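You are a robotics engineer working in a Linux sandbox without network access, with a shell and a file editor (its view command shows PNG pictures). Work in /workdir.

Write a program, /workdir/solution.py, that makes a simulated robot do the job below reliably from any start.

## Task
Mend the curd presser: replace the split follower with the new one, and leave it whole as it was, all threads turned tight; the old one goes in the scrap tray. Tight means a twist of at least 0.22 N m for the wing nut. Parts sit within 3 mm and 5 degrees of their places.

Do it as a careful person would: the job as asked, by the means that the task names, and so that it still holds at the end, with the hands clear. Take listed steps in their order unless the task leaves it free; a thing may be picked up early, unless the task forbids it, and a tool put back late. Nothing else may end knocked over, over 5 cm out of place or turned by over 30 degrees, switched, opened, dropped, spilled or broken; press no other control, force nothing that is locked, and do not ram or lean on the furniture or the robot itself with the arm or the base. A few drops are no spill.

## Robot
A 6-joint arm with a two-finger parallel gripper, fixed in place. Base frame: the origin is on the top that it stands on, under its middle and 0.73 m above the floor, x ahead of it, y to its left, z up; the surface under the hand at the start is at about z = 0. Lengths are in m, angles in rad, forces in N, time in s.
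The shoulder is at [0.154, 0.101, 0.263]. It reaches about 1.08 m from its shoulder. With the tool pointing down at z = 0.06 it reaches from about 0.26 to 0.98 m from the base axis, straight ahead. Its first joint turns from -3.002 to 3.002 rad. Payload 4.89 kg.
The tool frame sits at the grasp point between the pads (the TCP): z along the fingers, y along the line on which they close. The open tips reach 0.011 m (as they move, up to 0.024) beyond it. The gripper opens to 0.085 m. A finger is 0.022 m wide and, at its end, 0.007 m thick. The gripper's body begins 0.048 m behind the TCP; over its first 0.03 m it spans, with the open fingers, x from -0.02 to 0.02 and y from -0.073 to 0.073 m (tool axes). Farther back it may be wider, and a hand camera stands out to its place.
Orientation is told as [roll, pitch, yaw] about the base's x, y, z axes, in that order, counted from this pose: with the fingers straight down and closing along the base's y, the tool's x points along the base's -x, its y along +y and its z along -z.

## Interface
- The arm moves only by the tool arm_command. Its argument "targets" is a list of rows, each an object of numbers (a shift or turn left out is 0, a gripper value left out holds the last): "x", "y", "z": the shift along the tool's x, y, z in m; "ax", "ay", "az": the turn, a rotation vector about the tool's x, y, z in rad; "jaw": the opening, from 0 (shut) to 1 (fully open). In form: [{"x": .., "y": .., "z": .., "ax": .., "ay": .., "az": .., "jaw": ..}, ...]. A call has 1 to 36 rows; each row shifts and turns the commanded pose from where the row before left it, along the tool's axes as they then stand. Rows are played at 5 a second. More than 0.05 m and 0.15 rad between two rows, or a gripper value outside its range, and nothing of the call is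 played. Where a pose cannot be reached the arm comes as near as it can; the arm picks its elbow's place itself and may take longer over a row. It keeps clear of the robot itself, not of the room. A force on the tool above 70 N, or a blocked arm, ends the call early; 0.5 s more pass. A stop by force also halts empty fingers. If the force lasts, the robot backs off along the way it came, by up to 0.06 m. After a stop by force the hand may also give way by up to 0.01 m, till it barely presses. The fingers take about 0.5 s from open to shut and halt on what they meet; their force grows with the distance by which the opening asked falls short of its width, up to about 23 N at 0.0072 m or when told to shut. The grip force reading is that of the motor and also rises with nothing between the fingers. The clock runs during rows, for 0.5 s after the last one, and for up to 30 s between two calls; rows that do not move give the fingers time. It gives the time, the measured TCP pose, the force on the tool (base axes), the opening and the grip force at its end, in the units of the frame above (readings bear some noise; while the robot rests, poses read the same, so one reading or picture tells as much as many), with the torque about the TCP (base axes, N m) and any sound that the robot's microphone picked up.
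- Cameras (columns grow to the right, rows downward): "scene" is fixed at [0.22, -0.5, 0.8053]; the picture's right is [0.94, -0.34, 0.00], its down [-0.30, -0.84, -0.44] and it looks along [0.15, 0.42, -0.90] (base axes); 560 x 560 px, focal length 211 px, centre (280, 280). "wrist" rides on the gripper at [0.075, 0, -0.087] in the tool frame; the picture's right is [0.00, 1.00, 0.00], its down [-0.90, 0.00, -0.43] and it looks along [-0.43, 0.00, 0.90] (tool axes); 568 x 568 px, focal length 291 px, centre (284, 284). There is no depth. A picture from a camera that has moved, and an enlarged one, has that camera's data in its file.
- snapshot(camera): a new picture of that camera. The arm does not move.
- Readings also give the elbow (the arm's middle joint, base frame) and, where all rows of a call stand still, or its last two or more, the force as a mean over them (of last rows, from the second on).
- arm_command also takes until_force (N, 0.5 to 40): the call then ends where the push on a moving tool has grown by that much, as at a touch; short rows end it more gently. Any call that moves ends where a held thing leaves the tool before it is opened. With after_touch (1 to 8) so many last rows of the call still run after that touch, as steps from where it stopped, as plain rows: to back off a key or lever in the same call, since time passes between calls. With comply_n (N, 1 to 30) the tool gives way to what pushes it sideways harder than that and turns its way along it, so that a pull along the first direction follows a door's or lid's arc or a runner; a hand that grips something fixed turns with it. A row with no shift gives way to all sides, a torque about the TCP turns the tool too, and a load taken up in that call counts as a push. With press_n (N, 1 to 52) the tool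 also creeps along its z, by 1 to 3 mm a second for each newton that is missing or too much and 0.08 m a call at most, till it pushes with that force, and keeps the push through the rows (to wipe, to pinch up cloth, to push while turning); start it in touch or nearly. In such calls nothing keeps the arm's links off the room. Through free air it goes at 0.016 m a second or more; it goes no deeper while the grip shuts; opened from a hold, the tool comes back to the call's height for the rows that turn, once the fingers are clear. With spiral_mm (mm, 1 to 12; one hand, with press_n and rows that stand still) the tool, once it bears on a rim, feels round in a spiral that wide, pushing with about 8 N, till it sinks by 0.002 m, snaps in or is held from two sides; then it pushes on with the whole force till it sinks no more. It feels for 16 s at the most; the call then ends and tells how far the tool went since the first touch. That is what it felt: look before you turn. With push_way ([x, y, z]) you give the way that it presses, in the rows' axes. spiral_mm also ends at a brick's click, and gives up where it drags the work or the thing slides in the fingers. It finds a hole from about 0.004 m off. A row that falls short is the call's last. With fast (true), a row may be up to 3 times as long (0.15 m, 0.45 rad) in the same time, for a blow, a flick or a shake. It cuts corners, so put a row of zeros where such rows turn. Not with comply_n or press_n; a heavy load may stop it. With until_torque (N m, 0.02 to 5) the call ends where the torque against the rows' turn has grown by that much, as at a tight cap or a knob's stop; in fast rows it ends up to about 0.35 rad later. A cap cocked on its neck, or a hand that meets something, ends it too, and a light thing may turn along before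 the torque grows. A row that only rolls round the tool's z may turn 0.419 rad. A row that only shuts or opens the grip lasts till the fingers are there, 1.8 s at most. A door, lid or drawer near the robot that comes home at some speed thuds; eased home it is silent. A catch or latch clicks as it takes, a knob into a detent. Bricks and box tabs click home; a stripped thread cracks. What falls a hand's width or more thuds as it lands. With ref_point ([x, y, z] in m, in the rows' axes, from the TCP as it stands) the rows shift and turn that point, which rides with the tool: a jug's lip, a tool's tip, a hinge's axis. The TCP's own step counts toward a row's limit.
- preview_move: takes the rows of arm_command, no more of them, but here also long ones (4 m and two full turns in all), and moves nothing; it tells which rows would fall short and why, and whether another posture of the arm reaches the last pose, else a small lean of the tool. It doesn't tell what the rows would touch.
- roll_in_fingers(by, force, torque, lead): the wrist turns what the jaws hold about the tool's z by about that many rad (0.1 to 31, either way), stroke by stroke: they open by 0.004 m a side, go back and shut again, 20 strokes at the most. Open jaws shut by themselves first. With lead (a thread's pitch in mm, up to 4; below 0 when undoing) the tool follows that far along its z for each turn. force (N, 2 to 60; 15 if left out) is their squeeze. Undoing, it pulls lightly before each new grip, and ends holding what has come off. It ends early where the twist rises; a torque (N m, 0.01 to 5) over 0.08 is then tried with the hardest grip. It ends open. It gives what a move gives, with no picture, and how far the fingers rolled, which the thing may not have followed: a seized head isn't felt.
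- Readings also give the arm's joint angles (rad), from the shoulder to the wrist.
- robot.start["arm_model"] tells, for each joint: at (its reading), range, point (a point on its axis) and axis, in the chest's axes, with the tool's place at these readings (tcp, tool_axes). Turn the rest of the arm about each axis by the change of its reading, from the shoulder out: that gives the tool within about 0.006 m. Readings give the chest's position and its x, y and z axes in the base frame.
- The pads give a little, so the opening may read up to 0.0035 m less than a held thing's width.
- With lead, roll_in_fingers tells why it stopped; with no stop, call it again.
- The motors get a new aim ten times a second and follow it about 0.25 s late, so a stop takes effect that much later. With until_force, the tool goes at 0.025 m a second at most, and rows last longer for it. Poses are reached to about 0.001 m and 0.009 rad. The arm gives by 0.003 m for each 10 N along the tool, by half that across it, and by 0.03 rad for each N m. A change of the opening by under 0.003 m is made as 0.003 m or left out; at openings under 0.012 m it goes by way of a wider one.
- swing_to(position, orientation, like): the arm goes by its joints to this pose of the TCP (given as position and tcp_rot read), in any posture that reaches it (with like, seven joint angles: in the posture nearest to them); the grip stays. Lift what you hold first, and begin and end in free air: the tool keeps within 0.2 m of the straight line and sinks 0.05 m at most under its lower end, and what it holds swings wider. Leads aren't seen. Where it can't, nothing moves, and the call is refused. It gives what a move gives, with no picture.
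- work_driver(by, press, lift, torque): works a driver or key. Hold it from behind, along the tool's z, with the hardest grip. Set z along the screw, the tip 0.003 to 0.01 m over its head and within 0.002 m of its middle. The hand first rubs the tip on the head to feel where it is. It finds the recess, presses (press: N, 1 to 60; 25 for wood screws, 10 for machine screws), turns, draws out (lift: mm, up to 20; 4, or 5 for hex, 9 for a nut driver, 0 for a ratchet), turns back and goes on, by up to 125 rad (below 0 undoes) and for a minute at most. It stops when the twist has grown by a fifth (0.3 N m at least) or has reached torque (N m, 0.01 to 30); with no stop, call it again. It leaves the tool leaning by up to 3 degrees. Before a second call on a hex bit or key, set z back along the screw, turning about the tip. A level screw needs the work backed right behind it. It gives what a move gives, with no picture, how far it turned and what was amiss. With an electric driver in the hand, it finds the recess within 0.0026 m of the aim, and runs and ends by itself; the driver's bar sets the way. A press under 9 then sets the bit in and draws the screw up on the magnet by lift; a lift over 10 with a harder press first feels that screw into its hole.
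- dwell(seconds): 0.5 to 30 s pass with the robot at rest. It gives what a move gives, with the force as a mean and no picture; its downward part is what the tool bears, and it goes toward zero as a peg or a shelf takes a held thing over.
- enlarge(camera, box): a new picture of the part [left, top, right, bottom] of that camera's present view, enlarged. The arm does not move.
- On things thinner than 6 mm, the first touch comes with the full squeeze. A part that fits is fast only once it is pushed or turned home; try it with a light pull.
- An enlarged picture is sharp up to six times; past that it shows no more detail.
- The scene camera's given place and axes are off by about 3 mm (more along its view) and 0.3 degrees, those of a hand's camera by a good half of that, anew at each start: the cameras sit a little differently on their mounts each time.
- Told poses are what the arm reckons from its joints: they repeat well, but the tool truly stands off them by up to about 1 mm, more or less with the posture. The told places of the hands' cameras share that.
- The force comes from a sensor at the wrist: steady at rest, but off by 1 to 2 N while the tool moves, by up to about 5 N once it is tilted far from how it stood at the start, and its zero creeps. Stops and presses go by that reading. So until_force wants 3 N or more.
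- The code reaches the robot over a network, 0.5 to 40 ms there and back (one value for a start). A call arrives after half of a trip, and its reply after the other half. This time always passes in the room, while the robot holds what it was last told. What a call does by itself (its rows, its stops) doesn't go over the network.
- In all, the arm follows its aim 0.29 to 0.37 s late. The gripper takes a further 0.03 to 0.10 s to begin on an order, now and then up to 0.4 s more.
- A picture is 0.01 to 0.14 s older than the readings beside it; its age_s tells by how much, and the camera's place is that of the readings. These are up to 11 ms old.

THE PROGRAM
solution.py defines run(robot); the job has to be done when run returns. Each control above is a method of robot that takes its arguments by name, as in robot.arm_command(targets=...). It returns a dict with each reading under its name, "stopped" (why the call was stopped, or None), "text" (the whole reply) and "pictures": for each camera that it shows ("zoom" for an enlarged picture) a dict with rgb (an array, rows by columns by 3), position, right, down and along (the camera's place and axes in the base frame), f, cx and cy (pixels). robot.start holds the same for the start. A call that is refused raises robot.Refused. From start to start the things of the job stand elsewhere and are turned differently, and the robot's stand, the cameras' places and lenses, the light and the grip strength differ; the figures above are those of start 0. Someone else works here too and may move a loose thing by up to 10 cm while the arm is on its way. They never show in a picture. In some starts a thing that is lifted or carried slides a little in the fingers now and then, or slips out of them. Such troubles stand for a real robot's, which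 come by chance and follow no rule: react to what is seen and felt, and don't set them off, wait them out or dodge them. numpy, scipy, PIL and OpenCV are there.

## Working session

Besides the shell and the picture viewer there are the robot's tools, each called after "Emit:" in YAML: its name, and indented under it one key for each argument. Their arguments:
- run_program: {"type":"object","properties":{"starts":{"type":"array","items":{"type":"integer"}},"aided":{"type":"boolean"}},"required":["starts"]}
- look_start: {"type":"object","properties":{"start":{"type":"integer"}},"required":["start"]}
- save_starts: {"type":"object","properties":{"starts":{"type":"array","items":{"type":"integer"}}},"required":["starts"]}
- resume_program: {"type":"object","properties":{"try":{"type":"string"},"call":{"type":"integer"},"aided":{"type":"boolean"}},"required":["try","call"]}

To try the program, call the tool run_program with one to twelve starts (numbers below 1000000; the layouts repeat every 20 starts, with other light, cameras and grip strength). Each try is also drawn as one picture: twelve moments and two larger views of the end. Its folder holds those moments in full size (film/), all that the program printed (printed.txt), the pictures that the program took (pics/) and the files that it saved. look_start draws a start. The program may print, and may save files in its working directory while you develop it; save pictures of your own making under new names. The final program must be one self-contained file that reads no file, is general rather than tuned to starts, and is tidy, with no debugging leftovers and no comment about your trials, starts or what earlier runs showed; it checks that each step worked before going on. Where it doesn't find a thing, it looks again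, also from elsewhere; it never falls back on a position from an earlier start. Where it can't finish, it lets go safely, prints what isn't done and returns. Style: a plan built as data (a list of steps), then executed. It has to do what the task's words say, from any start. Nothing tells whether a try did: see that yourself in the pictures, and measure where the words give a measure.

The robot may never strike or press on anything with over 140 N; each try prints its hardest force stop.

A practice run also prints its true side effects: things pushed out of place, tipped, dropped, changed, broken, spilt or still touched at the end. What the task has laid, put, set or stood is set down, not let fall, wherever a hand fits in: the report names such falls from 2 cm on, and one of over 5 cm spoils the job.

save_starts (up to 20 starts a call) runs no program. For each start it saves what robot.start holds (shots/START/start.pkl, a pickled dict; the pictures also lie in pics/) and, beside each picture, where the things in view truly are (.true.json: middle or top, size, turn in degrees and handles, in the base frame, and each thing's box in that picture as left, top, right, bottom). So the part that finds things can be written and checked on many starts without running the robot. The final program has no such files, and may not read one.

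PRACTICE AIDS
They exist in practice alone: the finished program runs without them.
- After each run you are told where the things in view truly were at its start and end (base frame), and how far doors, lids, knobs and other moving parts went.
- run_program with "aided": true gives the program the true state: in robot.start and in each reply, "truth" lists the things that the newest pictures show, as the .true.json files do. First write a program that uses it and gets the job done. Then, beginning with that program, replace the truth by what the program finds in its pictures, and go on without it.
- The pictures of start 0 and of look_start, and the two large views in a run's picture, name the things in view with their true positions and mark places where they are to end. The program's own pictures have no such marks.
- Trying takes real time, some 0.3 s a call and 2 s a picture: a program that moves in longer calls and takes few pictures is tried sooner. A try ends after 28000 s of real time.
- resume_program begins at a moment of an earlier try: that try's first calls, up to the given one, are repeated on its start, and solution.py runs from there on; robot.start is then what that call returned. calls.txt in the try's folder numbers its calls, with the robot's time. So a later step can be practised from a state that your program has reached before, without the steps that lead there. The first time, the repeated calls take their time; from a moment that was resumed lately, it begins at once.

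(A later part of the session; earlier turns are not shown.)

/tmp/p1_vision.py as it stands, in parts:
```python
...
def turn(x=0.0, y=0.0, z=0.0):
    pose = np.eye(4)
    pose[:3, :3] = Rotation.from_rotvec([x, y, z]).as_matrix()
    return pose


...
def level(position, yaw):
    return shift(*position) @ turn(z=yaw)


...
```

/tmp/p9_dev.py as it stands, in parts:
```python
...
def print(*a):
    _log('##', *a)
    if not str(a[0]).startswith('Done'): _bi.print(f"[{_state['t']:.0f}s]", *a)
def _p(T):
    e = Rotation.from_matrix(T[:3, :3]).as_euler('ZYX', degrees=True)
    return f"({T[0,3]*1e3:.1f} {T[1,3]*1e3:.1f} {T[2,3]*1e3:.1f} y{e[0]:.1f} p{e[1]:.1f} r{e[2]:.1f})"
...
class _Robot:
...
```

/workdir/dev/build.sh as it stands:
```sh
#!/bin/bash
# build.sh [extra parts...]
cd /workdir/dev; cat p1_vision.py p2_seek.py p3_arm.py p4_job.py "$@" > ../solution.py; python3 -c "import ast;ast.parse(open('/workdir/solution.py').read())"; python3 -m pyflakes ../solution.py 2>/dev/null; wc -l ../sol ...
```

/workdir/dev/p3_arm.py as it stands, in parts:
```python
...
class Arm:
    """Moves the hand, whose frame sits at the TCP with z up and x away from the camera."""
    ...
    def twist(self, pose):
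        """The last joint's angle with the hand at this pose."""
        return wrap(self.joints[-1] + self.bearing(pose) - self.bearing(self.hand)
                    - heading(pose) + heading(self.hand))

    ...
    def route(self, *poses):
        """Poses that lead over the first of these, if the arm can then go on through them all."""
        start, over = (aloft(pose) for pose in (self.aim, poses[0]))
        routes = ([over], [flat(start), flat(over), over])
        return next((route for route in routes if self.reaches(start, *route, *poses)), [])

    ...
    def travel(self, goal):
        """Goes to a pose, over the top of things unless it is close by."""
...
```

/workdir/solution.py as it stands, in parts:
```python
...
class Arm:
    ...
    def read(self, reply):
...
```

```bash
cd /workdir; grep -n "slipped\|out of reach\|Could not" runs/044_start302/log.txt | cut -c1-220 | head -20; cd dev; ./build.sh; cd ..; wc -l solution.py; awk 'length>100' solution.py | wc -l; grep -n "DEV\|pickle\|truth" solution.py; python -m pyflakes solution.py 2>&1 | head; sed -n 1,480p solution.py
```

```text
1760 ../solution.py
1760 solution.py
0
python3.13: No module named pyflakes
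"""Mend the curd presser: swap its split follower for the new one and close it up again.

Things are found by fitting their known shapes to the edges in the pictures. All poses are
4 x 4 matrices in the base frame, unless a name says otherwise; lengths are in metres.
"""
import contextlib
import copy
import functools
import itertools
import math

import cv2
import numpy as np
from scipy.ndimage import distance_transform_edt, gaussian_filter
from scipy.spatial import ConvexHull
from scipy.spatial.distance import cdist
from scipy.spatial.transform import Rotation

PI = math.pi
MM = 0.001
UP = np.array([0.0, 0.0, 1.0])
QUADRANTS = ((1, 1), (-1, 1), (-1, -1), (1, -1))


class Trouble(Exception):
    """A step did not work out and cannot be put right."""


# ------------------------------------------------------------------------------------ poses

def shift(x=0.0, y=0.0, z=0.0):
    pose = np.eye(4)
    pose[:3, 3] = x, y, z
    return pose


def turn(x=0.0, y=0.0, z=0.0):
    pose = np.eye(4)
    pose[:3, :3] = Rotation.from_rotvec([x, y, z]).as_matrix()
    return pose


def nudge(six):
    """The small motion given by three shifts and a rotation vector."""
    return shift(*six[:3]) @ turn(*six[3:])


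def apply(pose, points):
    return np.asarray(points) @ pose[:3, :3].T + pose[:3, 3]


def inverse(pose):
    return np.linalg.inv(pose)


def heading(pose):
    return math.atan2(pose[1, 0], pose[0, 0])


def tilt(pose):
    return math.acos(min(1.0, max(-1.0, pose[2, 2])))


def upright(pose):
    return tilt(pose) < 0.3


def wrap(angle, period=2 * PI):
    return (angle + period / 2) % period - period / 2


def level(position, yaw):
    return shift(*position) @ turn(z=yaw)


def flat(pose):
    return level(pose[:3, 3], heading(pose))


def at_height(pose, z):
    return shift(z=z - pose[2, 3]) @ pose


def first(pair):
    return pair[0]


def apart(one, other):
    """The level distance between two poses."""
    return float(np.linalg.norm(one[:2, 3] - other[:2, 3]))


# ----------------------------------------------------------------------------------- shapes

class Shape:
    """Convex solids, and points along their edges: place, direction and the two face normals."""

    def __init__(self, solids=(), edges=(), rounded=()):
        self.solids = list(solids)
        self.edges = np.array(edges, float).reshape(-1, 4, 3)
        self.rounded = np.array(rounded, bool)
        self.planes = [np.unique(ConvexHull(s).equations.round(7), axis=0) for s in self.solids]

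    def __add__(self, other):
        return Shape(self.solids + other.solids, np.concatenate([self.edges, other.edges]),
                     np.concatenate([self.rounded, other.rounded]))

    def at(self, pose):
        edges = self.edges @ pose[:3, :3].T
        edges[:, 0] += pose[:3, 3]
        return Shape([apply(pose, s) for s in self.solids], edges, self.rounded)

    def corners(self):
        return np.concatenate(self.solids)

    def foot(self, pose):
        """The height of its lowest point at this pose."""
        return apply(pose, self.corners())[:, 2].min()

    def hides(self, eye, points):
        """Which of the points lie in a solid or behind one, seen from the eye."""
        hidden = np.zeros(len(points), bool)
        for planes in self.planes:
            start = planes[:, :3] @ eye + planes[:, 3] + 0.2 * MM
            end = points @ planes[:, :3].T + planes[:, 3] + 0.2 * MM
            cut = start / np.where(np.abs(start - end) < 1e-12, 1e-12, start - end)
            enter = np.where(start > 0, cut, 0.0).max(axis=1)
            leave = np.where(end > 0, cut, 1.0).min(axis=1)
            hidden |= (enter < leave) & ~((start > 0) & (end > 0)).any(axis=1)
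        return hidden

    def meets(self, points, margin):
        """Whether any of the points lies within about `margin` of a solid."""
        return any(((points @ planes[:, :3].T + planes[:, 3]).max(axis=1) < margin).any()
                   for planes in self.planes)

    def visible(self, eye):
        """The points and directions of the edges that show from the eye."""
        facing = np.einsum("ijk,ik->ij", self.edges[:, 2:], eye - self.edges[:, 0]) > 0
        edges = self.edges[np.where(self.rounded, facing.sum(axis=1) == 1, facing.any(axis=1))]
        edges = edges[~self.hides(eye, edges[:, 0])]
        return edges[:, 0], edges[:, 1]


def prism(foot, top, spacing):
    """The solid between two matching polygons, with edge points about `spacing` apart."""
    foot, top = np.array(foot, float), np.array(top, float)
    middle = (foot.mean(axis=0) + top.mean(axis=0)) / 2

    def normal(a, b, c):
        n = np.cross(b - a, c - a)
        return n / np.linalg.norm(n) * np.sign(n @ (a - middle))

    sides = [normal(foot[i - 1], foot[i], top[i]) for i in range(len(foot))]
    edges, rounded = [], []
    for i, side in enumerate(sides):
        for a, b, face in ((foot[i - 1], foot[i], normal(*foot[:3])),
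                           (top[i - 1], top[i], normal(*top[:3])),
                           (foot[i - 1], top[i - 1], sides[i - 1])):
            length = np.linalg.norm(b - a)
            count = max(1, round(length / spacing))
            for part in (np.arange(count) + 0.5) / count:
                edges.append([a + part * (b - a), (b - a) / length, side, face])
                rounded.append(side @ face > 0.95)
    return Shape([np.concatenate([foot, top])], edges, rounded)


def block(length, width, low, high, spacing=1.0):
    outline = [(i * length / 2, j * width / 2, 0) for i, j in QUADRANTS]
    return prism(outline + low * UP, outline + high * UP, spacing)


def circle(radius, z, count):
    angles = np.arange(count) * 2 * PI / count
    return np.stack([radius * np.cos(angles), radius * np.sin(angles), np.full(count, z)], axis=1)


def drum(foot_radius, top_radius, low, high, spacing, count=48):
    return prism(circle(foot_radius, low, count), circle(top_radius, high, count), spacing)


def smoothed(shape):
    """The shape with all its edges rounded, so that only its outline shows."""
    return Shape(shape.solids, shape.edges, [True] * len(shape.edges))


def pan(length, width, height, corner, flare, spacing):
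    """A block with round corners that widens towards its top."""
    arc = circle(1, 0, 16)[:5]
    outline = [apply(turn(z=k * PI / 2), arc) for k in range(4)]
    middles = [(i * (length / 2 - corner), j * (width / 2 - corner), 0) for i, j in QUADRANTS]
    foot, top = (np.concatenate([way * radius + middle for way, middle in zip(outline, middles)])
                 for radius in (corner - flare, corner))
    return prism(foot, top + height * UP, spacing)


def rim(radius, z, count, facing=1):
    """The round edge of a hole in a level face."""
    edges = [[p, np.cross(UP, p) / radius, facing * UP, facing * UP]
             for p in circle(radius, z, count)]
    return Shape([], edges, [False] * count)


def both_ends(shape):
    return shape + shape.at(turn(z=PI))


STUD_X = 0.085           # the studs stand this far from the presser's middle
STUD_TOP = 0.1745
BOARD_TOP = 0.024
BOARD_EDGE = 0.020       # the height at which its rounded edge shows
MOULD_TOP = 0.099
CURD_TOP = 0.072
BAR_FOOT = 0.138
NUT_SEAT = 0.156
PITCH = 0.00125
THREAD = 6 * PITCH       # how far a nut travels between its seat and the thread's start
TRAY_FLOOR = 0.004

WING_OUTLINE = ((6, 9), (13, 21), (19.6, 21), (20.9, 13), (13.8, 4.2), (6, 2))
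WING = prism([(x * MM, -1.9 * MM, z * MM) for x, z in WING_OUTLINE],
             [(x * MM, 1.9 * MM, z * MM) for x, z in WING_OUTLINE], 1.5 * MM)
NUT = (drum(0.009, 0.0075, 0, 0.011, 1.5 * MM, 36) + both_ends(WING)
       + rim(0.0044, 0.011, 24) + rim(0.0044, 0, 24, -1))
BAR = block(0.216, 0.036, 0, 0.018, 4 * MM) + both_ends(
    (rim(0.0053, 0.018, 20) + rim(0.0053, 0, 20, -1)).at(shift(STUD_X)))
FOLLOWER = smoothed(drum(0.0499, 0.0499, 0.001, 0.0125, 5 * MM, 64)
                    + drum(0.0176, 0.0176, 0.012, 0.0655, 5 * MM))
TRAY = smoothed(pan(0.1685, 0.1485, 0.029, 0.012, 0.002, 8 * MM))
STUD = drum(0.004, 0.004, BOARD_TOP, STUD_TOP - 0.003, 8 * MM, 20) + drum(
    0.0033, 0.0031, STUD_TOP - 0.003, STUD_TOP, 3 * MM, 20)
STUDS = both_ends(STUD.at(shift(STUD_X)))
MOULD = drum(0.055, 0.055, BOARD_TOP, MOULD_TOP, 6 * MM, 64) + rim(0.052, MOULD_TOP, 64)
STAVE = block(0.004, 0.022, BOARD_TOP, MOULD_TOP + MM).at(shift(0.0535))
MOULD_WALL = sum((STAVE.at(turn(z=k * PI / 8)) for k in range(16)), Shape())
BOARD = block(0.230, 0.150, 0, BOARD_EDGE, 5 * MM)
PRESSER = (BOARD + STUDS + MOULD + BAR.at(shift(z=BAR_FOOT))
           + both_ends(NUT.at(shift(STUD_X, 0, NUT_SEAT))))

FINGER_HALF = 0.011      # half a finger's width
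FULL_GAP = 0.085


def tip_reach(gap):
    """How far the fingertips reach beyond the TCP at this opening."""
    return math.sqrt(0.057 ** 2 - (gap / 2 - 0.0052) ** 2) - 0.033


def gripper(gap):
    """Blocks, in the hand's frame, that cover what the gripper hides from its camera."""
    tip = -tip_reach(gap)
    finger = block(0.025, 0.017, tip - MM, tip + 0.045).at(shift(y=gap / 2 + 0.0075))
    link = block(0.040, 0.056, tip + 0.036, 0.090).at(shift(y=gap / 2 + 0.028))
    return both_ends(finger + link) + block(0.046, 0.150, 0.046, 0.150)


@functools.lru_cache
def whole_hand(opening):
    """The gripper at this opening, with its camera and the wrist, as it takes up room."""
    gap = opening * FULL_GAP
    tip = -tip_reach(gap)
    finger = block(2 * FINGER_HALF, 0.014, tip, tip + 0.045).at(shift(y=gap / 2 + 0.007))
    link = prism([(i * 0.018, gap / 2 + 0.010 * (1 + j), tip + 0.030) for i, j in QUADRANTS],
                 [(i * 0.020, 0.0375 * (1 + j), 0.046) for i, j in QUADRANTS], 1.0)
    return (both_ends(finger + link) + block(0.046, 0.150, 0.046, 0.150)
            + block(0.155, 0.040, 0.083, 0.130).at(shift(-0.022))
            + drum(0.042, 0.042, 0.078, 0.240, 1.0, 12))


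# --------------------------------------------------------------------------------- pictures

def told_camera(picture):
    axes = np.column_stack([picture["right"], picture["down"], picture["along"]])
    camera = shift(*picture["position"])
    camera[:3, :3] = Rotation.from_matrix(axes).as_matrix()
    return camera


class View:
    """A picture, the pose of its camera, and the solids that stand in its way."""

    def __init__(self, picture, camera=None, screen=Shape()):
        self.rgb = np.asarray(picture["rgb"], np.float32)[..., :3]
        self.focal = picture["f"]
        self.centre = np.array([picture["cx"], picture["cy"]]) - 0.5
        self.told = self.camera = told_camera(picture) if camera is None else camera
        self.screen = screen
        self.smooth = cv2.GaussianBlur(self.rgb, (0, 0), 0.8)
        self.tone = np.log(self.smooth + 25.0)

    @property
    def eye(self):
        return self.camera[:3, 3]

    def project(self, points, camera=None):
        camera = self.camera if camera is None else camera
        local = (np.asarray(points) - camera[:3, 3]) @ camera[:3, :3]
        return self.centre + self.focal * local[..., :2] / np.maximum(local[..., 2:], 1e-3)

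    def scale(self, point):
        """Pixels for each metre at this point."""
        return self.focal / max(0.02, (point - self.eye) @ self.camera[:3, 2])

    def shows(self, points, margin=3):
        pixels = self.project(points)
        inside = (pixels > margin) & (pixels < np.array(self.rgb.shape[1::-1]) - 1 - margin)
        return inside.all(axis=1) & ~self.screen.hides(self.eye, points)

    def tinted(self, tint):
        """The same view, with edges only where `tint(rgb)` changes."""
        view = copy.copy(self)
        view.tone = np.repeat(tint(self.smooth)[..., None], 3, axis=2)
        return view

    def paint(self, likeness, unknown):
        """The picture's `likeness`, with the value `unknown` where the screen hides the scene."""
        height, width = likeness.shape
        pixels = np.stack(np.meshgrid(np.arange(2, width, 4), np.arange(2, height, 4)), axis=-1)
        rays = np.insert((pixels.reshape(-1, 2) - self.centre) / self.focal, 2, 1, axis=1)
        hidden = self.screen.hides(self.eye, apply(self.camera, rays)).reshape(pixels.shape[:2])
        hidden = cv2.resize(hidden.astype(np.uint8), (width, height),
                            interpolation=cv2.INTER_NEAREST)
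        return np.where(hidden, np.float32(unknown), likeness.astype(np.float32))


def sample(image, pixels):
    pixels = pixels.astype(np.float32)
    return cv2.remap(image, pixels[..., 0], pixels[..., 1], cv2.INTER_LINEAR,
                     borderMode=cv2.BORDER_REPLICATE)


def match_edges(view, shape, pose, reach):
    """Looks across each visible edge, up to `reach` metres, for the picture's own edge.

    Gives the edge points (in the shape's frame), their normals in the picture, the pixels
    found and a weight, which is 0 where there was no edge to be seen.
    """
    points, directions = shape.visible(apply(inverse(pose), view.eye))
    shown = view.shows(apply(pose, points))
    points, directions = points[shown], directions[shown]
    if not len(points):
        return points, np.zeros((0, 2)), np.zeros((0, 2)), np.zeros(0)
    pixels = view.project(apply(pose, points))
    along = view.project(apply(pose, points + 1e-4 * directions)) - pixels
    along /= np.linalg.norm(along, axis=1, keepdims=True) + 1e-12
    across = along[:, ::-1] * [1, -1]
    span = int(np.clip(reach * view.scale(pose[:3, 3]), 3, 60))
    steps = np.arange(-span - 2, span + 3)
    lines = pixels[:, None] + steps[:, None] * across[:, None]
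    profile = sum(sample(view.tone, lines + k * along[:, None]) for k in (-1.5, 0, 1.5)) / 3
    slope = np.linalg.norm(profile[:, 2:] - profile[:, :-2], axis=2) / 2
    inner = slope[:, 1:-1]
    peaks = (inner >= slope[:, :-2]) & (inner > slope[:, 2:])
    nearness = np.exp(-1.5 * (steps[2:-2] / span) ** 2)
    best = np.argmax(peaks * np.sqrt(inner) * nearness, axis=1)
    rows = np.arange(len(best))
    left, peak, right = (slope[rows, best + k] for k in range(3))
    offset = best - span + np.clip(0.5 * (left - right) / (left - 2 * peak + right - 1e-9), -1, 1)
    weight = np.clip((peak - 0.02) / 0.06, 0, 1) * peaks[rows, best]
    return points, across, pixels + offset[:, None] * across, weight


def adjust(views, shape, model, spread, reaches, start=0.0):
    """Fits the numbers of `model(numbers, view) -> (pose, camera)` to the views' edges.

    `spread` tells how far each number may be expected from 0; `reaches` narrows the search.
    """
    spread = np.array(spread, float)
    unit = np.eye(len(spread))
    scaled = start / np.where(spread > 0, spread, np.inf)
    for reach in np.repeat(reaches, 2):
        misses, slopes, weights, slacks = [], [], [], []
        for view in views:
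            pose, view.camera = model(scaled * spread, view)
            points, across, found, weight = match_edges(view, shape, pose, reach)
            tried = [model((scaled + step) * spread, view) for step in (0, *(0.01 * unit))]
            miss = np.array([((view.project(apply(there, points), camera) - found) * across).sum(1)
                             for there, camera in tried])
            misses.append(miss[0])
            slopes.append((miss[1:] - miss[0]).T / 0.01)
            weights.append(weight)
            slacks.append(np.full(len(weight), max(0.6, 0.4 * reach * view.scale(pose[:3, 3]))))
        miss, slope, weight, slack = map(np.concatenate, (misses, slopes, weights, slacks))
        step = np.zeros(len(spread))
        for _ in range(6):
            trust = weight / (slack ** 2 + (miss + slope @ step) ** 2)
            step = -np.linalg.solve(slope.T * trust @ slope + unit, slope.T * trust @ miss + scaled)
        scaled += step
    return scaled * spread


LIKELY, BELIEVED, SURE = 0.50, 0.62, 0.80    # grades of support


def support(view, shape, pose):
    """The share of the shape's visible edges that lie on an edge of the picture.

    It is lower where the edges of the rarest direction miss, as a long thing's ends may.
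    """
    points, across, found, weight = match_edges(view, shape, pose, 0)
    if len(points) < 25:
        return 0.0
    pixels, scale = view.project(apply(pose, points)), view.scale(pose[:3, 3])
    miss = np.abs(((pixels - found) * across).sum(axis=1))
    share = 1 / (cdist(pixels, pixels) < MM * scale).sum(axis=1)
    rare = share * (across @ np.linalg.eigh(across.T * share @ across)[1][:, 0]) ** 2
    good = np.minimum(1, 2 * weight) * (miss < np.clip(0.5 * MM * scale, 1.2, 2.5))
    return float(min(good @ share / share.sum(), good @ rare / (rare.sum() + 2) + 0.3))


def fit(view, shape, pose, spread, reaches, axes=np.eye(4)):
    """Refines a pose; `spread` holds its three shifts and three turns along `axes`."""
    pivot = axes.copy()
    pivot[:3, 3] = apply(pose, shape.corners().mean(axis=0))
    rest = inverse(pivot) @ pose

    def model(six, seen):
        return pivot @ nudge(six) @ rest, seen.camera

    return model(adjust([view], shape, model, spread, reaches), view)[0]


def best_fit(view, shape, guesses, spread, reaches, axes=np.eye(4)):
    """Refines guesses until one fits very well; gives the best one's support and pose."""
    best = 0.0, None
    for guess in guesses:
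        pose = fit(view, shape, guess, spread, reaches, axes)
        best = max(best, (support(view, shape, pose), pose), key=first)
        if best[0] > SURE:
            break
    return best


def calibrate(views, presser):
    """Fits the presser's pose and the hand camera's mount to views from several sides.

    Gives the fit's support, the pose and the mount's correction.
    """
    def model(numbers, view):
        return (presser @ shift(*numbers[:2]) @ turn(z=numbers[2]), view.told @ nudge(numbers[3:]))

    def grade(numbers):
        for view in views:
            pose, view.camera = model(numbers, view)
        return np.mean([support(view, PRESSER, pose) for view in views])

    spread = [0.01, 0.01, 0.05, 2 * MM, 2 * MM, 3 * MM, 0.004, 0.004, 0.004]
    bare = BOARD + MOULD + BAR.at(shift(z=BAR_FOOT))
    best = np.zeros(len(spread))
    for number in (5, 0, 4, 3, 1, 5):
        starts = [best + step * np.eye(len(spread))[number] for step in (-3 * MM, 3 * MM)]
        rough = [adjust(views, bare, model, spread, (8 * MM, 5 * MM, 3 * MM), start)
                 for start in starts]
        fine = [adjust(views, PRESSER, model, spread, (3 * MM, 2 * MM, 1.5 * MM, MM), start)
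                for start in rough]
        best = max([best] + fine, key=grade)
    return grade(best), model(best, views[0])[0], nudge(best[3:])


# ---------------------------------------------------------------------------------- colours

def ramp(values, low, high):
    return np.clip((values - low) / (high - low), 0, 1)


def warmth(rgb):
    return (rgb[..., 0] - rgb[..., 2]) / (rgb.sum(axis=-1) + 30)


def redness(rgb):
    return (rgb[..., 0] - rgb[..., 1]) / (rgb.sum(axis=-1) + 30)


def red(rgb):
    return ramp(redness(rgb), 0.24, 0.36)


def brown(rgb):
    """How much a colour is like wood or brass, as against the blue bench and the red tray."""
    return ramp(warmth(rgb), 0.04, 0.14) * (1 - red(rgb))
```

```bash
cd /workdir/dev; cat mkres.py; cat x_state.py | cut -c1-200 | head -30; grep -n "swing_to\|^22[01][0-9]" ../runs/043_start302/calls.txt | tail -22 | cut -c1-330
```

```text
import sys,pickle,numpy as np
r,s=sys.argv[1].split('/'); k=int(sys.argv[2])
d=pickle.load(open(f'/workdir/runs/{r}_start{s}/state_{k:02d}.pkl','rb'))
d.pop('wrist')
def lit(x):
    if isinstance(x,np.ndarray): return f"np.array({x.tolist()})"
    if isinstance(x,dict): return '{'+', '.join(f'{a!r}: {lit(b)}' for a,b in x.items())+'}'
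    if isinstance(x,tuple): return '('+', '.join(lit(b) for b in x)+',)'
    if isinstance(x,np.floating): return repr(float(x))
    return repr(x)
open('/workdir/dev/x_state.py','w').write(f'''
_S = {lit(d)}
_STEP = {k}
def _restore(robot):
    robot.start["pictures"]["wrist"] = robot.snapshot(camera="wrist")["pictures"]["wrist"]
    job = Job(robot); a = job.arm
    job.presser, job.front, a.mount, a.aim, job.tray.pose = _S['presser'], _S['front'], _S['mount'], _S['aim'], _S['tray']
    a.base, a.offset = _S['base'], _S['offset']
    for k, (pose, home) in _S['parts'].items(): job.parts[k].pose, job.parts[k].home = pose, home
    return job
''')
print('try',f'{r}_start{s}','call',d['n'])

_S = {'n': 95, 'presser': np.array([[0.9999989743137775, -0.0014322609373560338, 0.0, 0.5697822038032795], [0.0014322609373560338, 0.9999989743137775, 0.0, 0.1998535218812869], [0.0, 0.0, 0.9999999999
_STEP = 1
def _restore(robot):
    robot.start["pictures"]["wrist"] = robot.snapshot(camera="wrist")["pictures"]["wrist"]
    job = Job(robot); a = job.arm
    job.presser, job.front, a.mount, a.aim, job.tray.pose = _S['presser'], _S['front'], _S['mount'], _S['aim'], _S['tray']
    a.base, a.offset = _S['base'], _S['offset']
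    for k, (pose, home) in _S['parts'].items(): job.parts[k].pose, job.parts[k].home = pose, home
    return job
2200:2200 758.2 s preview_move
2201:2201 758.3 s preview_move
2202:2202 758.3 s preview_move
2203:2203 758.4 s preview_move
2204:2204 758.4 s preview_move
2205:2205 758.4 s preview_move
2206:2206 761.1 s arm_command
2207:2207 769.0 s arm_command
2208:2208 770.6 s arm_command
2209:2209 771.5 s arm_command
2210:2210 772.3 s arm_command
2211:2211 773.2 s arm_command
2212:2212 777.1 s arm_command
2213:2213 777.9 s arm_command
2214:2214 779.6 s arm_command
2215:2215 780.7 s arm_command
2216:2216 783.2 s arm_command
2217:2217 783.2 s preview_move
2218:2218 785.3 s arm_command
2219:2219 786.3 s dwell
```

```bash
cd /workdir/dev; cat > x_cross.py <<'EOF'

def run(robot):
    robot = _Robot(robot)
    robot.start["pictures"]["wrist"] = robot.snapshot(camera="wrist")["pictures"]["wrist"]
    arm = Arm(robot)
    arm.loaded = True
    for yaw, lean in ((-0.04, 0.79), (0.5, 0.79), (0.0, 1.0)):
        goal = level((0.03, -0.83, 0.26), yaw) @ turn(y=lean)
        print('route', len(arm.route(goal)), 'twist', arm.twist(goal))
    goal = level((0.03, -0.83, 0.26), -0.04) @ turn(y=0.79)
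    # as in the failed try: the first route is taken although it falls short
    real = arm.route
    def once(*p):
        arm.route = real
        return [p[0]]
    arm.route = once
    arm.travel(goal)
    print('arrived', _p(arm.hand), _p(goal))
EOF
./build.sh p9_dev.py x_cross.py
```

```text
1863 ../solution.py
```

Emit:
resume_program:
  try: "043_start302"
  call: 2216
  aided: true

```text
start 302: the program ran to its end; ended at 789 s after 5 calls; force stops 0; side effects: cp nut is still touched; picture: runs/045_start302/film.png
truly, at the start (base frame, m): curd mould middle [0.2, -0.57, 0.062], turned -90.0 degrees; new follower middle [0.178, -0.83, 0.033], turned 125.0 degrees; cross bar middle [0.2, -0.57, 0.147], turned -90.0 degrees; wing nut middle [0.2, -0.485, 0.166], turned -90.0 degrees; wing nut middle [0.2, -0.655, 0.166], turned -90.0 degrees; split follower middle [0.2, -0.57, 0.105], turned -90.0 degrees; scrap top [0.305, -0.3, 0.004], turned -90.0 degrees
truly, at the end (base frame, m): curd mould middle [0.2, -0.57, 0.062], turned -90.0 degrees; new follower middle [0.2, -0.57, 0.105], turned 126.0 degrees; cross bar middle [0.2, -0.569, 0.147], turned -90.0 degrees; wing nut middle [0.013, -0.829, 0.25], turned -92.0 degrees; split follower middle [0.307, -0.3, 0.037], turned -90.0 degrees; scrap top [0.305, -0.3, 0.004], turned -90.0 degrees; leaflet middle [0.432, -0.891, 0.133], turned -99.0 degrees
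[0s] route 1 twist -1.7479803621498697
[0s] route 1 twist -2.2879803621498698
[0s] route 1 twist -1.7879803621498698
[789s] arrived (30.0 -829.6 260.1 y-2.4 p45.7 r-0.2) (30.0 -830.0 260.0 y-2.3 p45.3 r0.0)
```

```bash
cd /workdir; cut -c1-260 runs/045_start302/log.txt
```

```text
1 snapshot  
2 preview_move route.reaches every row is in reach
## route 1 twist -1.7479803621498697
3 preview_move route.reaches every row is in reach
## route 1 twist -2.2879803621498698
4 preview_move route.reaches every row is in reach
## route 1 twist -1.7879803621498698
5 t789.3 travel.cross.attempt n27 p 30.0 -829.6 260.1 r -3 798 -42 j7 -1.50 F[-0.5, 2.0, -0.1] Tz0.19 g42.0  
## arrived (30.0 -829.6 260.1 y-2.4 p45.7 r-0.2) (30.0 -830.0 260.0 y-2.3 p45.3 r0.0)
```

```bash
cd /workdir/dev; sed -i 's/        return \[p\[0\]\]/        return [level((-0.10, -0.775, 0.26), -1.65) @ turn(y=-0.3), p[0]]/' x_cross.py; ./build.sh p9_dev.py x_cross.py
```

```text
1863 ../solution.py
```

Emit:
resume_program:
  try: "043_start302"
  call: 2216
  aided: true

```text
start 302: the program ran to its end; ended at 790 s after 6 calls; force stops 0; side effects: cp nut is still touched; picture: runs/046_start302/film.png
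truly, at the start (base frame, m): curd mould middle [0.2, -0.57, 0.062], turned -90.0 degrees; new follower middle [0.178, -0.83, 0.033], turned 125.0 degrees; cross bar middle [0.2, -0.57, 0.147], turned -90.0 degrees; wing nut middle [0.2, -0.485, 0.166], turned -90.0 degrees; wing nut middle [0.2, -0.655, 0.166], turned -90.0 degrees; split follower middle [0.2, -0.57, 0.105], turned -90.0 degrees; scrap top [0.305, -0.3, 0.004], turned -90.0 degrees
truly, at the end (base frame, m): curd mould middle [0.2, -0.57, 0.062], turned -90.0 degrees; new follower middle [0.2, -0.57, 0.105], turned 126.0 degrees; cross bar middle [0.2, -0.569, 0.147], turned -90.0 degrees; wing nut middle [0.013, -0.829, 0.25], turned -92.0 degrees; split follower middle [0.307, -0.3, 0.037], turned -90.0 degrees; scrap top [0.305, -0.3, 0.004], turned -90.0 degrees; leaflet middle [0.432, -0.891, 0.133], turned -99.0 degrees
[0s] route 1 twist -1.7479803621498697
[0s] route 1 twist -2.2879803621498698
[0s] route 1 twist -1.7879803621498698
[790s] arrived (29.5 -829.5 259.6 y-2.5 p45.5 r-0.4) (30.0 -830.0 260.0 y-2.3 p45.3 r0.0)
```

```bash
cd /workdir; cut -c1-300 runs/046_start302/log.txt | tail -12
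```

```text
1 snapshot  
2 preview_move route.reaches every row is in reach
## route 1 twist -1.7479803621498697
3 preview_move route.reaches every row is in reach
## route 1 twist -2.2879803621498698
4 preview_move route.reaches every row is in reach
## route 1 twist -1.7879803621498698
5 t785.5 travel.cross.attempt n8 p -99.8 -774.8 260.0 r 0 -302 -1648 j7 -0.31 F[0.0, 0.8, -0.9] Tz0.01 g42.0  
6 t790.2 travel.cross.attempt n20 p 29.5 -829.5 259.6 r -7 794 -43 j7 -1.50 F[-0.5, 1.8, -0.6] Tz0.17 g42.0  
## arrived (29.5 -829.5 259.6 y-2.5 p45.5 r-0.4) (30.0 -830.0 260.0 y-2.3 p45.3 r0.0)
```

```bash
cd /workdir/dev; sed -i 's/level((-0.10, -0.775, 0.26), -1.65) @ turn(y=-0.3)/level((-0.14, -0.74, 0.26), -1.65) @ turn(y=-0.2)/' x_cross.py; ./build.sh p9_dev.py x_cross.py
```

```text
1863 ../solution.py
```

Emit:
resume_program:
  try: "043_start302"
  call: 2216
  aided: true

```text
start 302: the program ran to its end; ended at 793 s after 9 calls; force stops 0; side effects: cp nut is still touched; picture: runs/047_start302/film.png
truly, at the start (base frame, m): curd mould middle [0.2, -0.57, 0.062], turned -90.0 degrees; new follower middle [0.178, -0.83, 0.033], turned 125.0 degrees; cross bar middle [0.2, -0.57, 0.147], turned -90.0 degrees; wing nut middle [0.2, -0.485, 0.166], turned -90.0 degrees; wing nut middle [0.2, -0.655, 0.166], turned -90.0 degrees; split follower middle [0.2, -0.57, 0.105], turned -90.0 degrees; scrap top [0.305, -0.3, 0.004], turned -90.0 degrees
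truly, at the end (base frame, m): curd mould middle [0.2, -0.57, 0.062], turned -90.0 degrees; new follower middle [0.2, -0.57, 0.105], turned 126.0 degrees; cross bar middle [0.2, -0.569, 0.147], turned -90.0 degrees; wing nut middle [0.013, -0.829, 0.25], turned -92.0 degrees; split follower middle [0.307, -0.3, 0.037], turned -90.0 degrees; scrap top [0.305, -0.3, 0.004], turned -90.0 degrees; leaflet middle [0.432, -0.891, 0.133], turned -99.0 degrees
[0s] route 1 twist -1.7479803621498697
[0s] route 1 twist -2.2879803621498698
[0s] route 1 twist -1.7879803621498698
[792s] arrived (30.1 -829.8 260.1 y-2.3 p45.3 r0.0) (30.0 -830.0 260.0 y-2.3 p45.3 r0.0)
```

```bash
cd /workdir; cut -c1-300 runs/047_start302/log.txt | tail -n +8
```

```text
5 t784.8 travel.cross.attempt n8 p -100.9 -756.4 260.1 r 0 -569 -1958 j7 0.00 F[0.2, 1.0, -1.0] Tz0.01 g42.0  out of reach, approached as far as the arm can: row 4 (row 4: the arm would meet the robot's body; short by 0.008 m and 0.087 rad)
6 t785.8 cross.attempt.pause n0 p -100.7 -756.5 259.9 r 0 -569 -1958 j7 0.00 F[0.5, 1.1, -1.1] Tz0.0 g42.0  
7 t787.0 travel.cross.attempt n3 p -57.1 -780.7 259.7 r 0 -569 -1958 j7 0.07 F[-0.7, 1.3, -1.2] Tz0.12 g42.0  
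8 preview_move cross.route.reaches every row is in reach
9 t792.5 travel.cross.attempt n24 p 30.1 -829.8 260.1 r 0 790 -41 j7 -1.50 F[-0.6, 1.6, 0.2] Tz0.15 g42.0  
## arrived (30.1 -829.8 260.1 y-2.3 p45.3 r0.0) (30.0 -830.0 260.0 y-2.3 p45.3 r0.0)
```

```bash
cd /workdir/dev; ./build.sh; cd ..; cp solution.py dev/final_v1.py; grep -c "DEV\|pickle\|truth\|open(" solution.py; awk 'length>100' solution.py | wc -l; sed -n 480,660p solution.py; python - <<'EOF'
import ast,re
src=open('/workdir/solution.py').read()
t=ast.parse(src)
names=set()
for n in ast.walk(t):
    if isinstance(n,(ast.FunctionDef,ast.ClassDef)): names.add(n.name)
for n in t.body:
    if isinstance(n,ast.Assign):
        for x in ast.walk(n.targets[0]):
            if isinstance(x,ast.Name): names.add(x.id)
    if isinstance(n,(ast.Import,ast.ImportFrom)):
        for a in n.names: names.add(a.asname or a.name)
print('unused', [n for n in names if len(re.findall(r'\b'+re.escape(n)+r'\b',src))<2])
EOF
```

```text
1760 ../solution.py
0
0
    return ramp(warmth(rgb), 0.04, 0.14) * (1 - red(rgb))


def look_up(image, pixels, outside=0.0):
    columns, rows = np.moveaxis(np.rint(np.clip(pixels, -1, 1e4)).astype(int), -1, 0)
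    inside = (columns >= 0) & (columns < image.shape[1]) & (rows >= 0) & (rows < image.shape[0])
    return np.where(inside, image[rows * inside, columns * inside], outside)


def lattice(centre, radius, step):
    line = np.arange(-radius, radius + step / 2, step)
    x, y = np.meshgrid(centre[0] + line, centre[1] + line)
    return np.stack([x, y, np.zeros_like(x)], axis=-1)


class Kind:
    """What a thing looks like.

    `period` is the turn after which it looks the same (0: round), `margin` the band of ground
    that should show round it, and `toppled` holds the tips and rolls at which it can lie.
    """

    def __init__(self, shape, colour, period, margin, toppled=(), coloured=None, by_colour=False):
        self.shape, self.colour, self.period, self.margin = shape, colour, period, margin
        self.by_colour = by_colour
        self.reaches = margin * np.array([0.6, 0.4, 0.2, 0.1])
        self.rests = [np.eye(4)] + [self.lying(*angles) for angles in toppled]
        mixes = np.random.default_rng(0)
        self.inner = np.concatenate([
            mixes.dirichlet(np.full(len(solid), 1.5 / len(solid)), 24) @ solid
            for solid in (coloured or shape).solids])

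    def lying(self, tip, roll):
        pose = turn(y=math.radians(roll)) @ turn(x=math.radians(tip))
        corners = apply(pose, self.shape.corners())
        return shift(*-corners.mean(axis=0)[:2], -corners[:, 2].min()) @ pose

    def surround(self, rest):
        """Evenly spaced points on the ground round the thing, when it lies in the pose `rest`."""
        corners = apply(rest, self.shape.corners())
        ways = circle(1, 0, 72)
        ring = corners[np.argmax(corners @ ways.T, axis=0)] + self.margin * ways
        ring[:, 2] = corners[:, 2].min()
        ring = np.concatenate([ring, ring[:1]])
        way = np.cumsum(np.linalg.norm(np.diff(ring, axis=0, prepend=ring[:1]), axis=1))
        stops = np.linspace(0, way[-1], 48, endpoint=False)
        return np.stack([np.interp(stops, way, column) for column in ring.T], axis=1)

    def places(self, centre, radius):
        """Points on the bench round `centre`, close enough together to find the thing."""
        return lattice(centre, radius, self.margin / 3).reshape(-1, 3)

    def spread(self, across, turned):
        """How far a thing that stands on a known level may be off its guessed pose."""
        return across, across, 0, 0, 0, turned


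PRESSER_KIND = Kind(PRESSER, brown, PI, 0.025, coloured=BAR.at(shift(z=BAR_FOOT)) + both_ends(
    block(0.050, 0.150, 0, BOARD_EDGE).at(shift(0.090))))
TRAY_KIND = Kind(TRAY, red, PI, 0.012, by_colour=True, coloured=both_ends(
    block(0.004, 0.130, 0.02, 0.028).at(shift(0.080))
    + block(0.150, 0.004, 0.02, 0.028).at(shift(y=0.070))))
FOLLOWER_KIND = Kind(FOLLOWER, brown, 0, 0.012, toppled=[(121, 0)])
BAR_KIND = Kind(BAR, brown, PI, 0.012, toppled=[(90, 0)])
NUT_KIND = Kind(NUT, brown, PI, 0.007, toppled=[(125, 0), (92, 19), (92, -19)])


def best_places(kind, places, rest, score, least, count):
    """The poses among `places` with the highest `score(turned rest)`, well apart."""
    period = kind.period if upright(rest) else 2 * PI
    yaws = np.arange(0, period, PI / 18) if period else [0.0]
    scores = np.array([score(turn(z=yaw)) for yaw in yaws])
    found = []
    while len(found) < count and scores.size and scores.max() > least:
        row, column = np.unravel_index(scores.argmax(), scores.shape)
        found.append(level(places[column], yaws[row]) @ rest)
        alike = np.abs(wrap(np.subtract(yaws, yaws[row]))) < PI / 2 if period > PI else slice(None)
        scores[alike] *= np.linalg.norm(places - places[column], axis=1) > 3 * kind.margin
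    return found


def seek(view, kind, places, rest=np.eye(4), count=5):
    """The likeliest poses of a thing among `places`, by its colour and that of the ground."""
    likeness = view.paint(kind.colour(view.smooth), 0.5)
    inner, outer = apply(rest, kind.inner), kind.surround(rest)

    def share(points):
        return look_up(likeness, view.project(places[:, None] + points), 0.5).mean(axis=1)

    def score(turned):
        return share(apply(turned, inner)) * (1 - share(apply(turned, outer)))

    near = cv2.dilate(likeness, np.ones((7, 7), np.uint8))
    places = places[look_up(near, view.project(places + [0, 0, np.median(inner[:, 2])])) > 0.6]
    places = places[share(outer[::4]) < 0.7]
    return best_places(kind, places, rest, score, 0.45, count)


def seek_edges(view, kind, places, rest, count=2):
    """The likeliest poses of a thing among a few `places`, by its edges alone."""
    middle = places.mean(axis=0)
    across, down = (cv2.Sobel(view.tone, cv2.CV_32F, *order) / 8 for order in ((1, 0), (0, 1)))
    field = ((down - 1j * across) ** 2).sum(axis=2)      # its angle is twice the edge's
    field *= view.paint(ramp(np.abs(field) ** 0.5, 0.015, 0.05), 0) / (np.abs(field) + 1e-9)
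    blur = kind.margin / 7 * view.scale(middle)
    field = gaussian_filter(field, blur)

    def score(turned):
        pose = shift(*middle) @ turned @ rest
        points, ways = kind.shape.visible(apply(inverse(pose), view.eye))
        pixels = view.project(apply(pose, points))
        _, few = np.unique(pixels // (2.5 * blur), axis=0, return_index=True)
        ways = view.project(apply(pose, points + MM * ways))[few] - pixels[few]
        ways = np.exp(2j * np.arctan2(ways[:, 1], ways[:, 0]))
        found = look_up(field, view.project(places[:, None] + apply(turned @ rest, points[few])))
        lengthwise = (ways / ways.sum()).real > 0
        return np.minimum(*((found / ways).real @ group / max(1, group.sum())
                            for group in (lengthwise, ~lengthwise)))

    return best_places(kind, places, rest, score, 0.02, count)


def sight(view, kind, places, taken=()):
    """A thing's support and pose among `places`, but not at a `taken` pose."""
    seekers = [seek, seek_edges] if 0 < len(places) < 5000 else [seek]
    guesses, again = itertools.tee(
        pose for seeker, rest in itertools.product(seekers, kind.rests)
        for pose in seeker(view, kind, places, rest)
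        if all(np.linalg.norm((pose - other)[:3, 3]) > 0.018 for other in taken))
    view = view.tinted(kind.colour) if kind.by_colour else view
    found = best_fit(view, kind.shape, guesses, kind.spread(kind.margin, 0.2), kind.reaches)
    return or_propped(found, view, kind, again)


def or_propped(found, view, kind, guesses):
    """What was found, or a much better fit of the thing propped up on something near a guess."""
    least = max(BELIEVED, found[0]) + 0.1
    spread = [kind.margin] * 3 + [0.2] * 3
    for guess in guesses if len(kind.rests) > 1 else ():
        if found[0] > SURE:
            break
        grade, pose = best_fit(view, kind.shape, [guess], spread, [kind.margin, *kind.reaches])
        if grade > least and -0.01 < kind.shape.foot(pose) < kind.shape.foot(guess) + 0.012:
            found = max(found, (grade, pose), key=first)
    return found


class Ground:
    """A map of where the bench shows bare in any of some views; x and y follow `frame`."""

    STEP = 0.005

    def __init__(self, frame, radius, *views):
        self.frame, self.radius = frame, radius
        self.cells = lattice((0, 0), radius, self.STEP)
        self.bare = np.zeros(self.cells.shape[:2], bool)
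        for view in views:
            blurred = cv2.GaussianBlur(view.rgb, (0, 0), 2.0)
            pixels = view.project(apply(frame, self.cells))
            warm = look_up(view.paint(warmth(blurred), np.nan), pixels, np.nan)
            light = look_up(blurred.sum(axis=-1), pixels)
            warm -= np.nanpercentile(warm, 30)
            light /= np.median(light[np.abs(warm) < 0.03])
            burnt_out = look_up(blurred[..., 0], pixels) > 225
            self.bare |= (warm < np.where(light > 1.7, 0.07, 0.12)) & (light > 0.3) & ~burnt_out

    def mark(self, pose, radius, bare):
        place = apply(inverse(self.frame), pose[:3, 3])
        self.bare[np.linalg.norm((self.cells - place)[..., :2], axis=-1) < radius] = bare

    def room(self, points):
        """How far each point, given in the map's frame, is from all that is not bare."""
        distances = distance_transform_edt(self.bare) * self.STEP
        return look_up(distances, (points[..., :2] + self.radius) / self.STEP)


# ---------------------------------------------------------------------------------- the arm

TRAVEL = 0.26            # with the TCP this high, the hand and its load clear the presser
LOOKOUT = 0.36           # and this high, all else on the bench
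TWIST_LIMIT = 2.85       # the last joint is kept within this angle
unused ['__add__']
```

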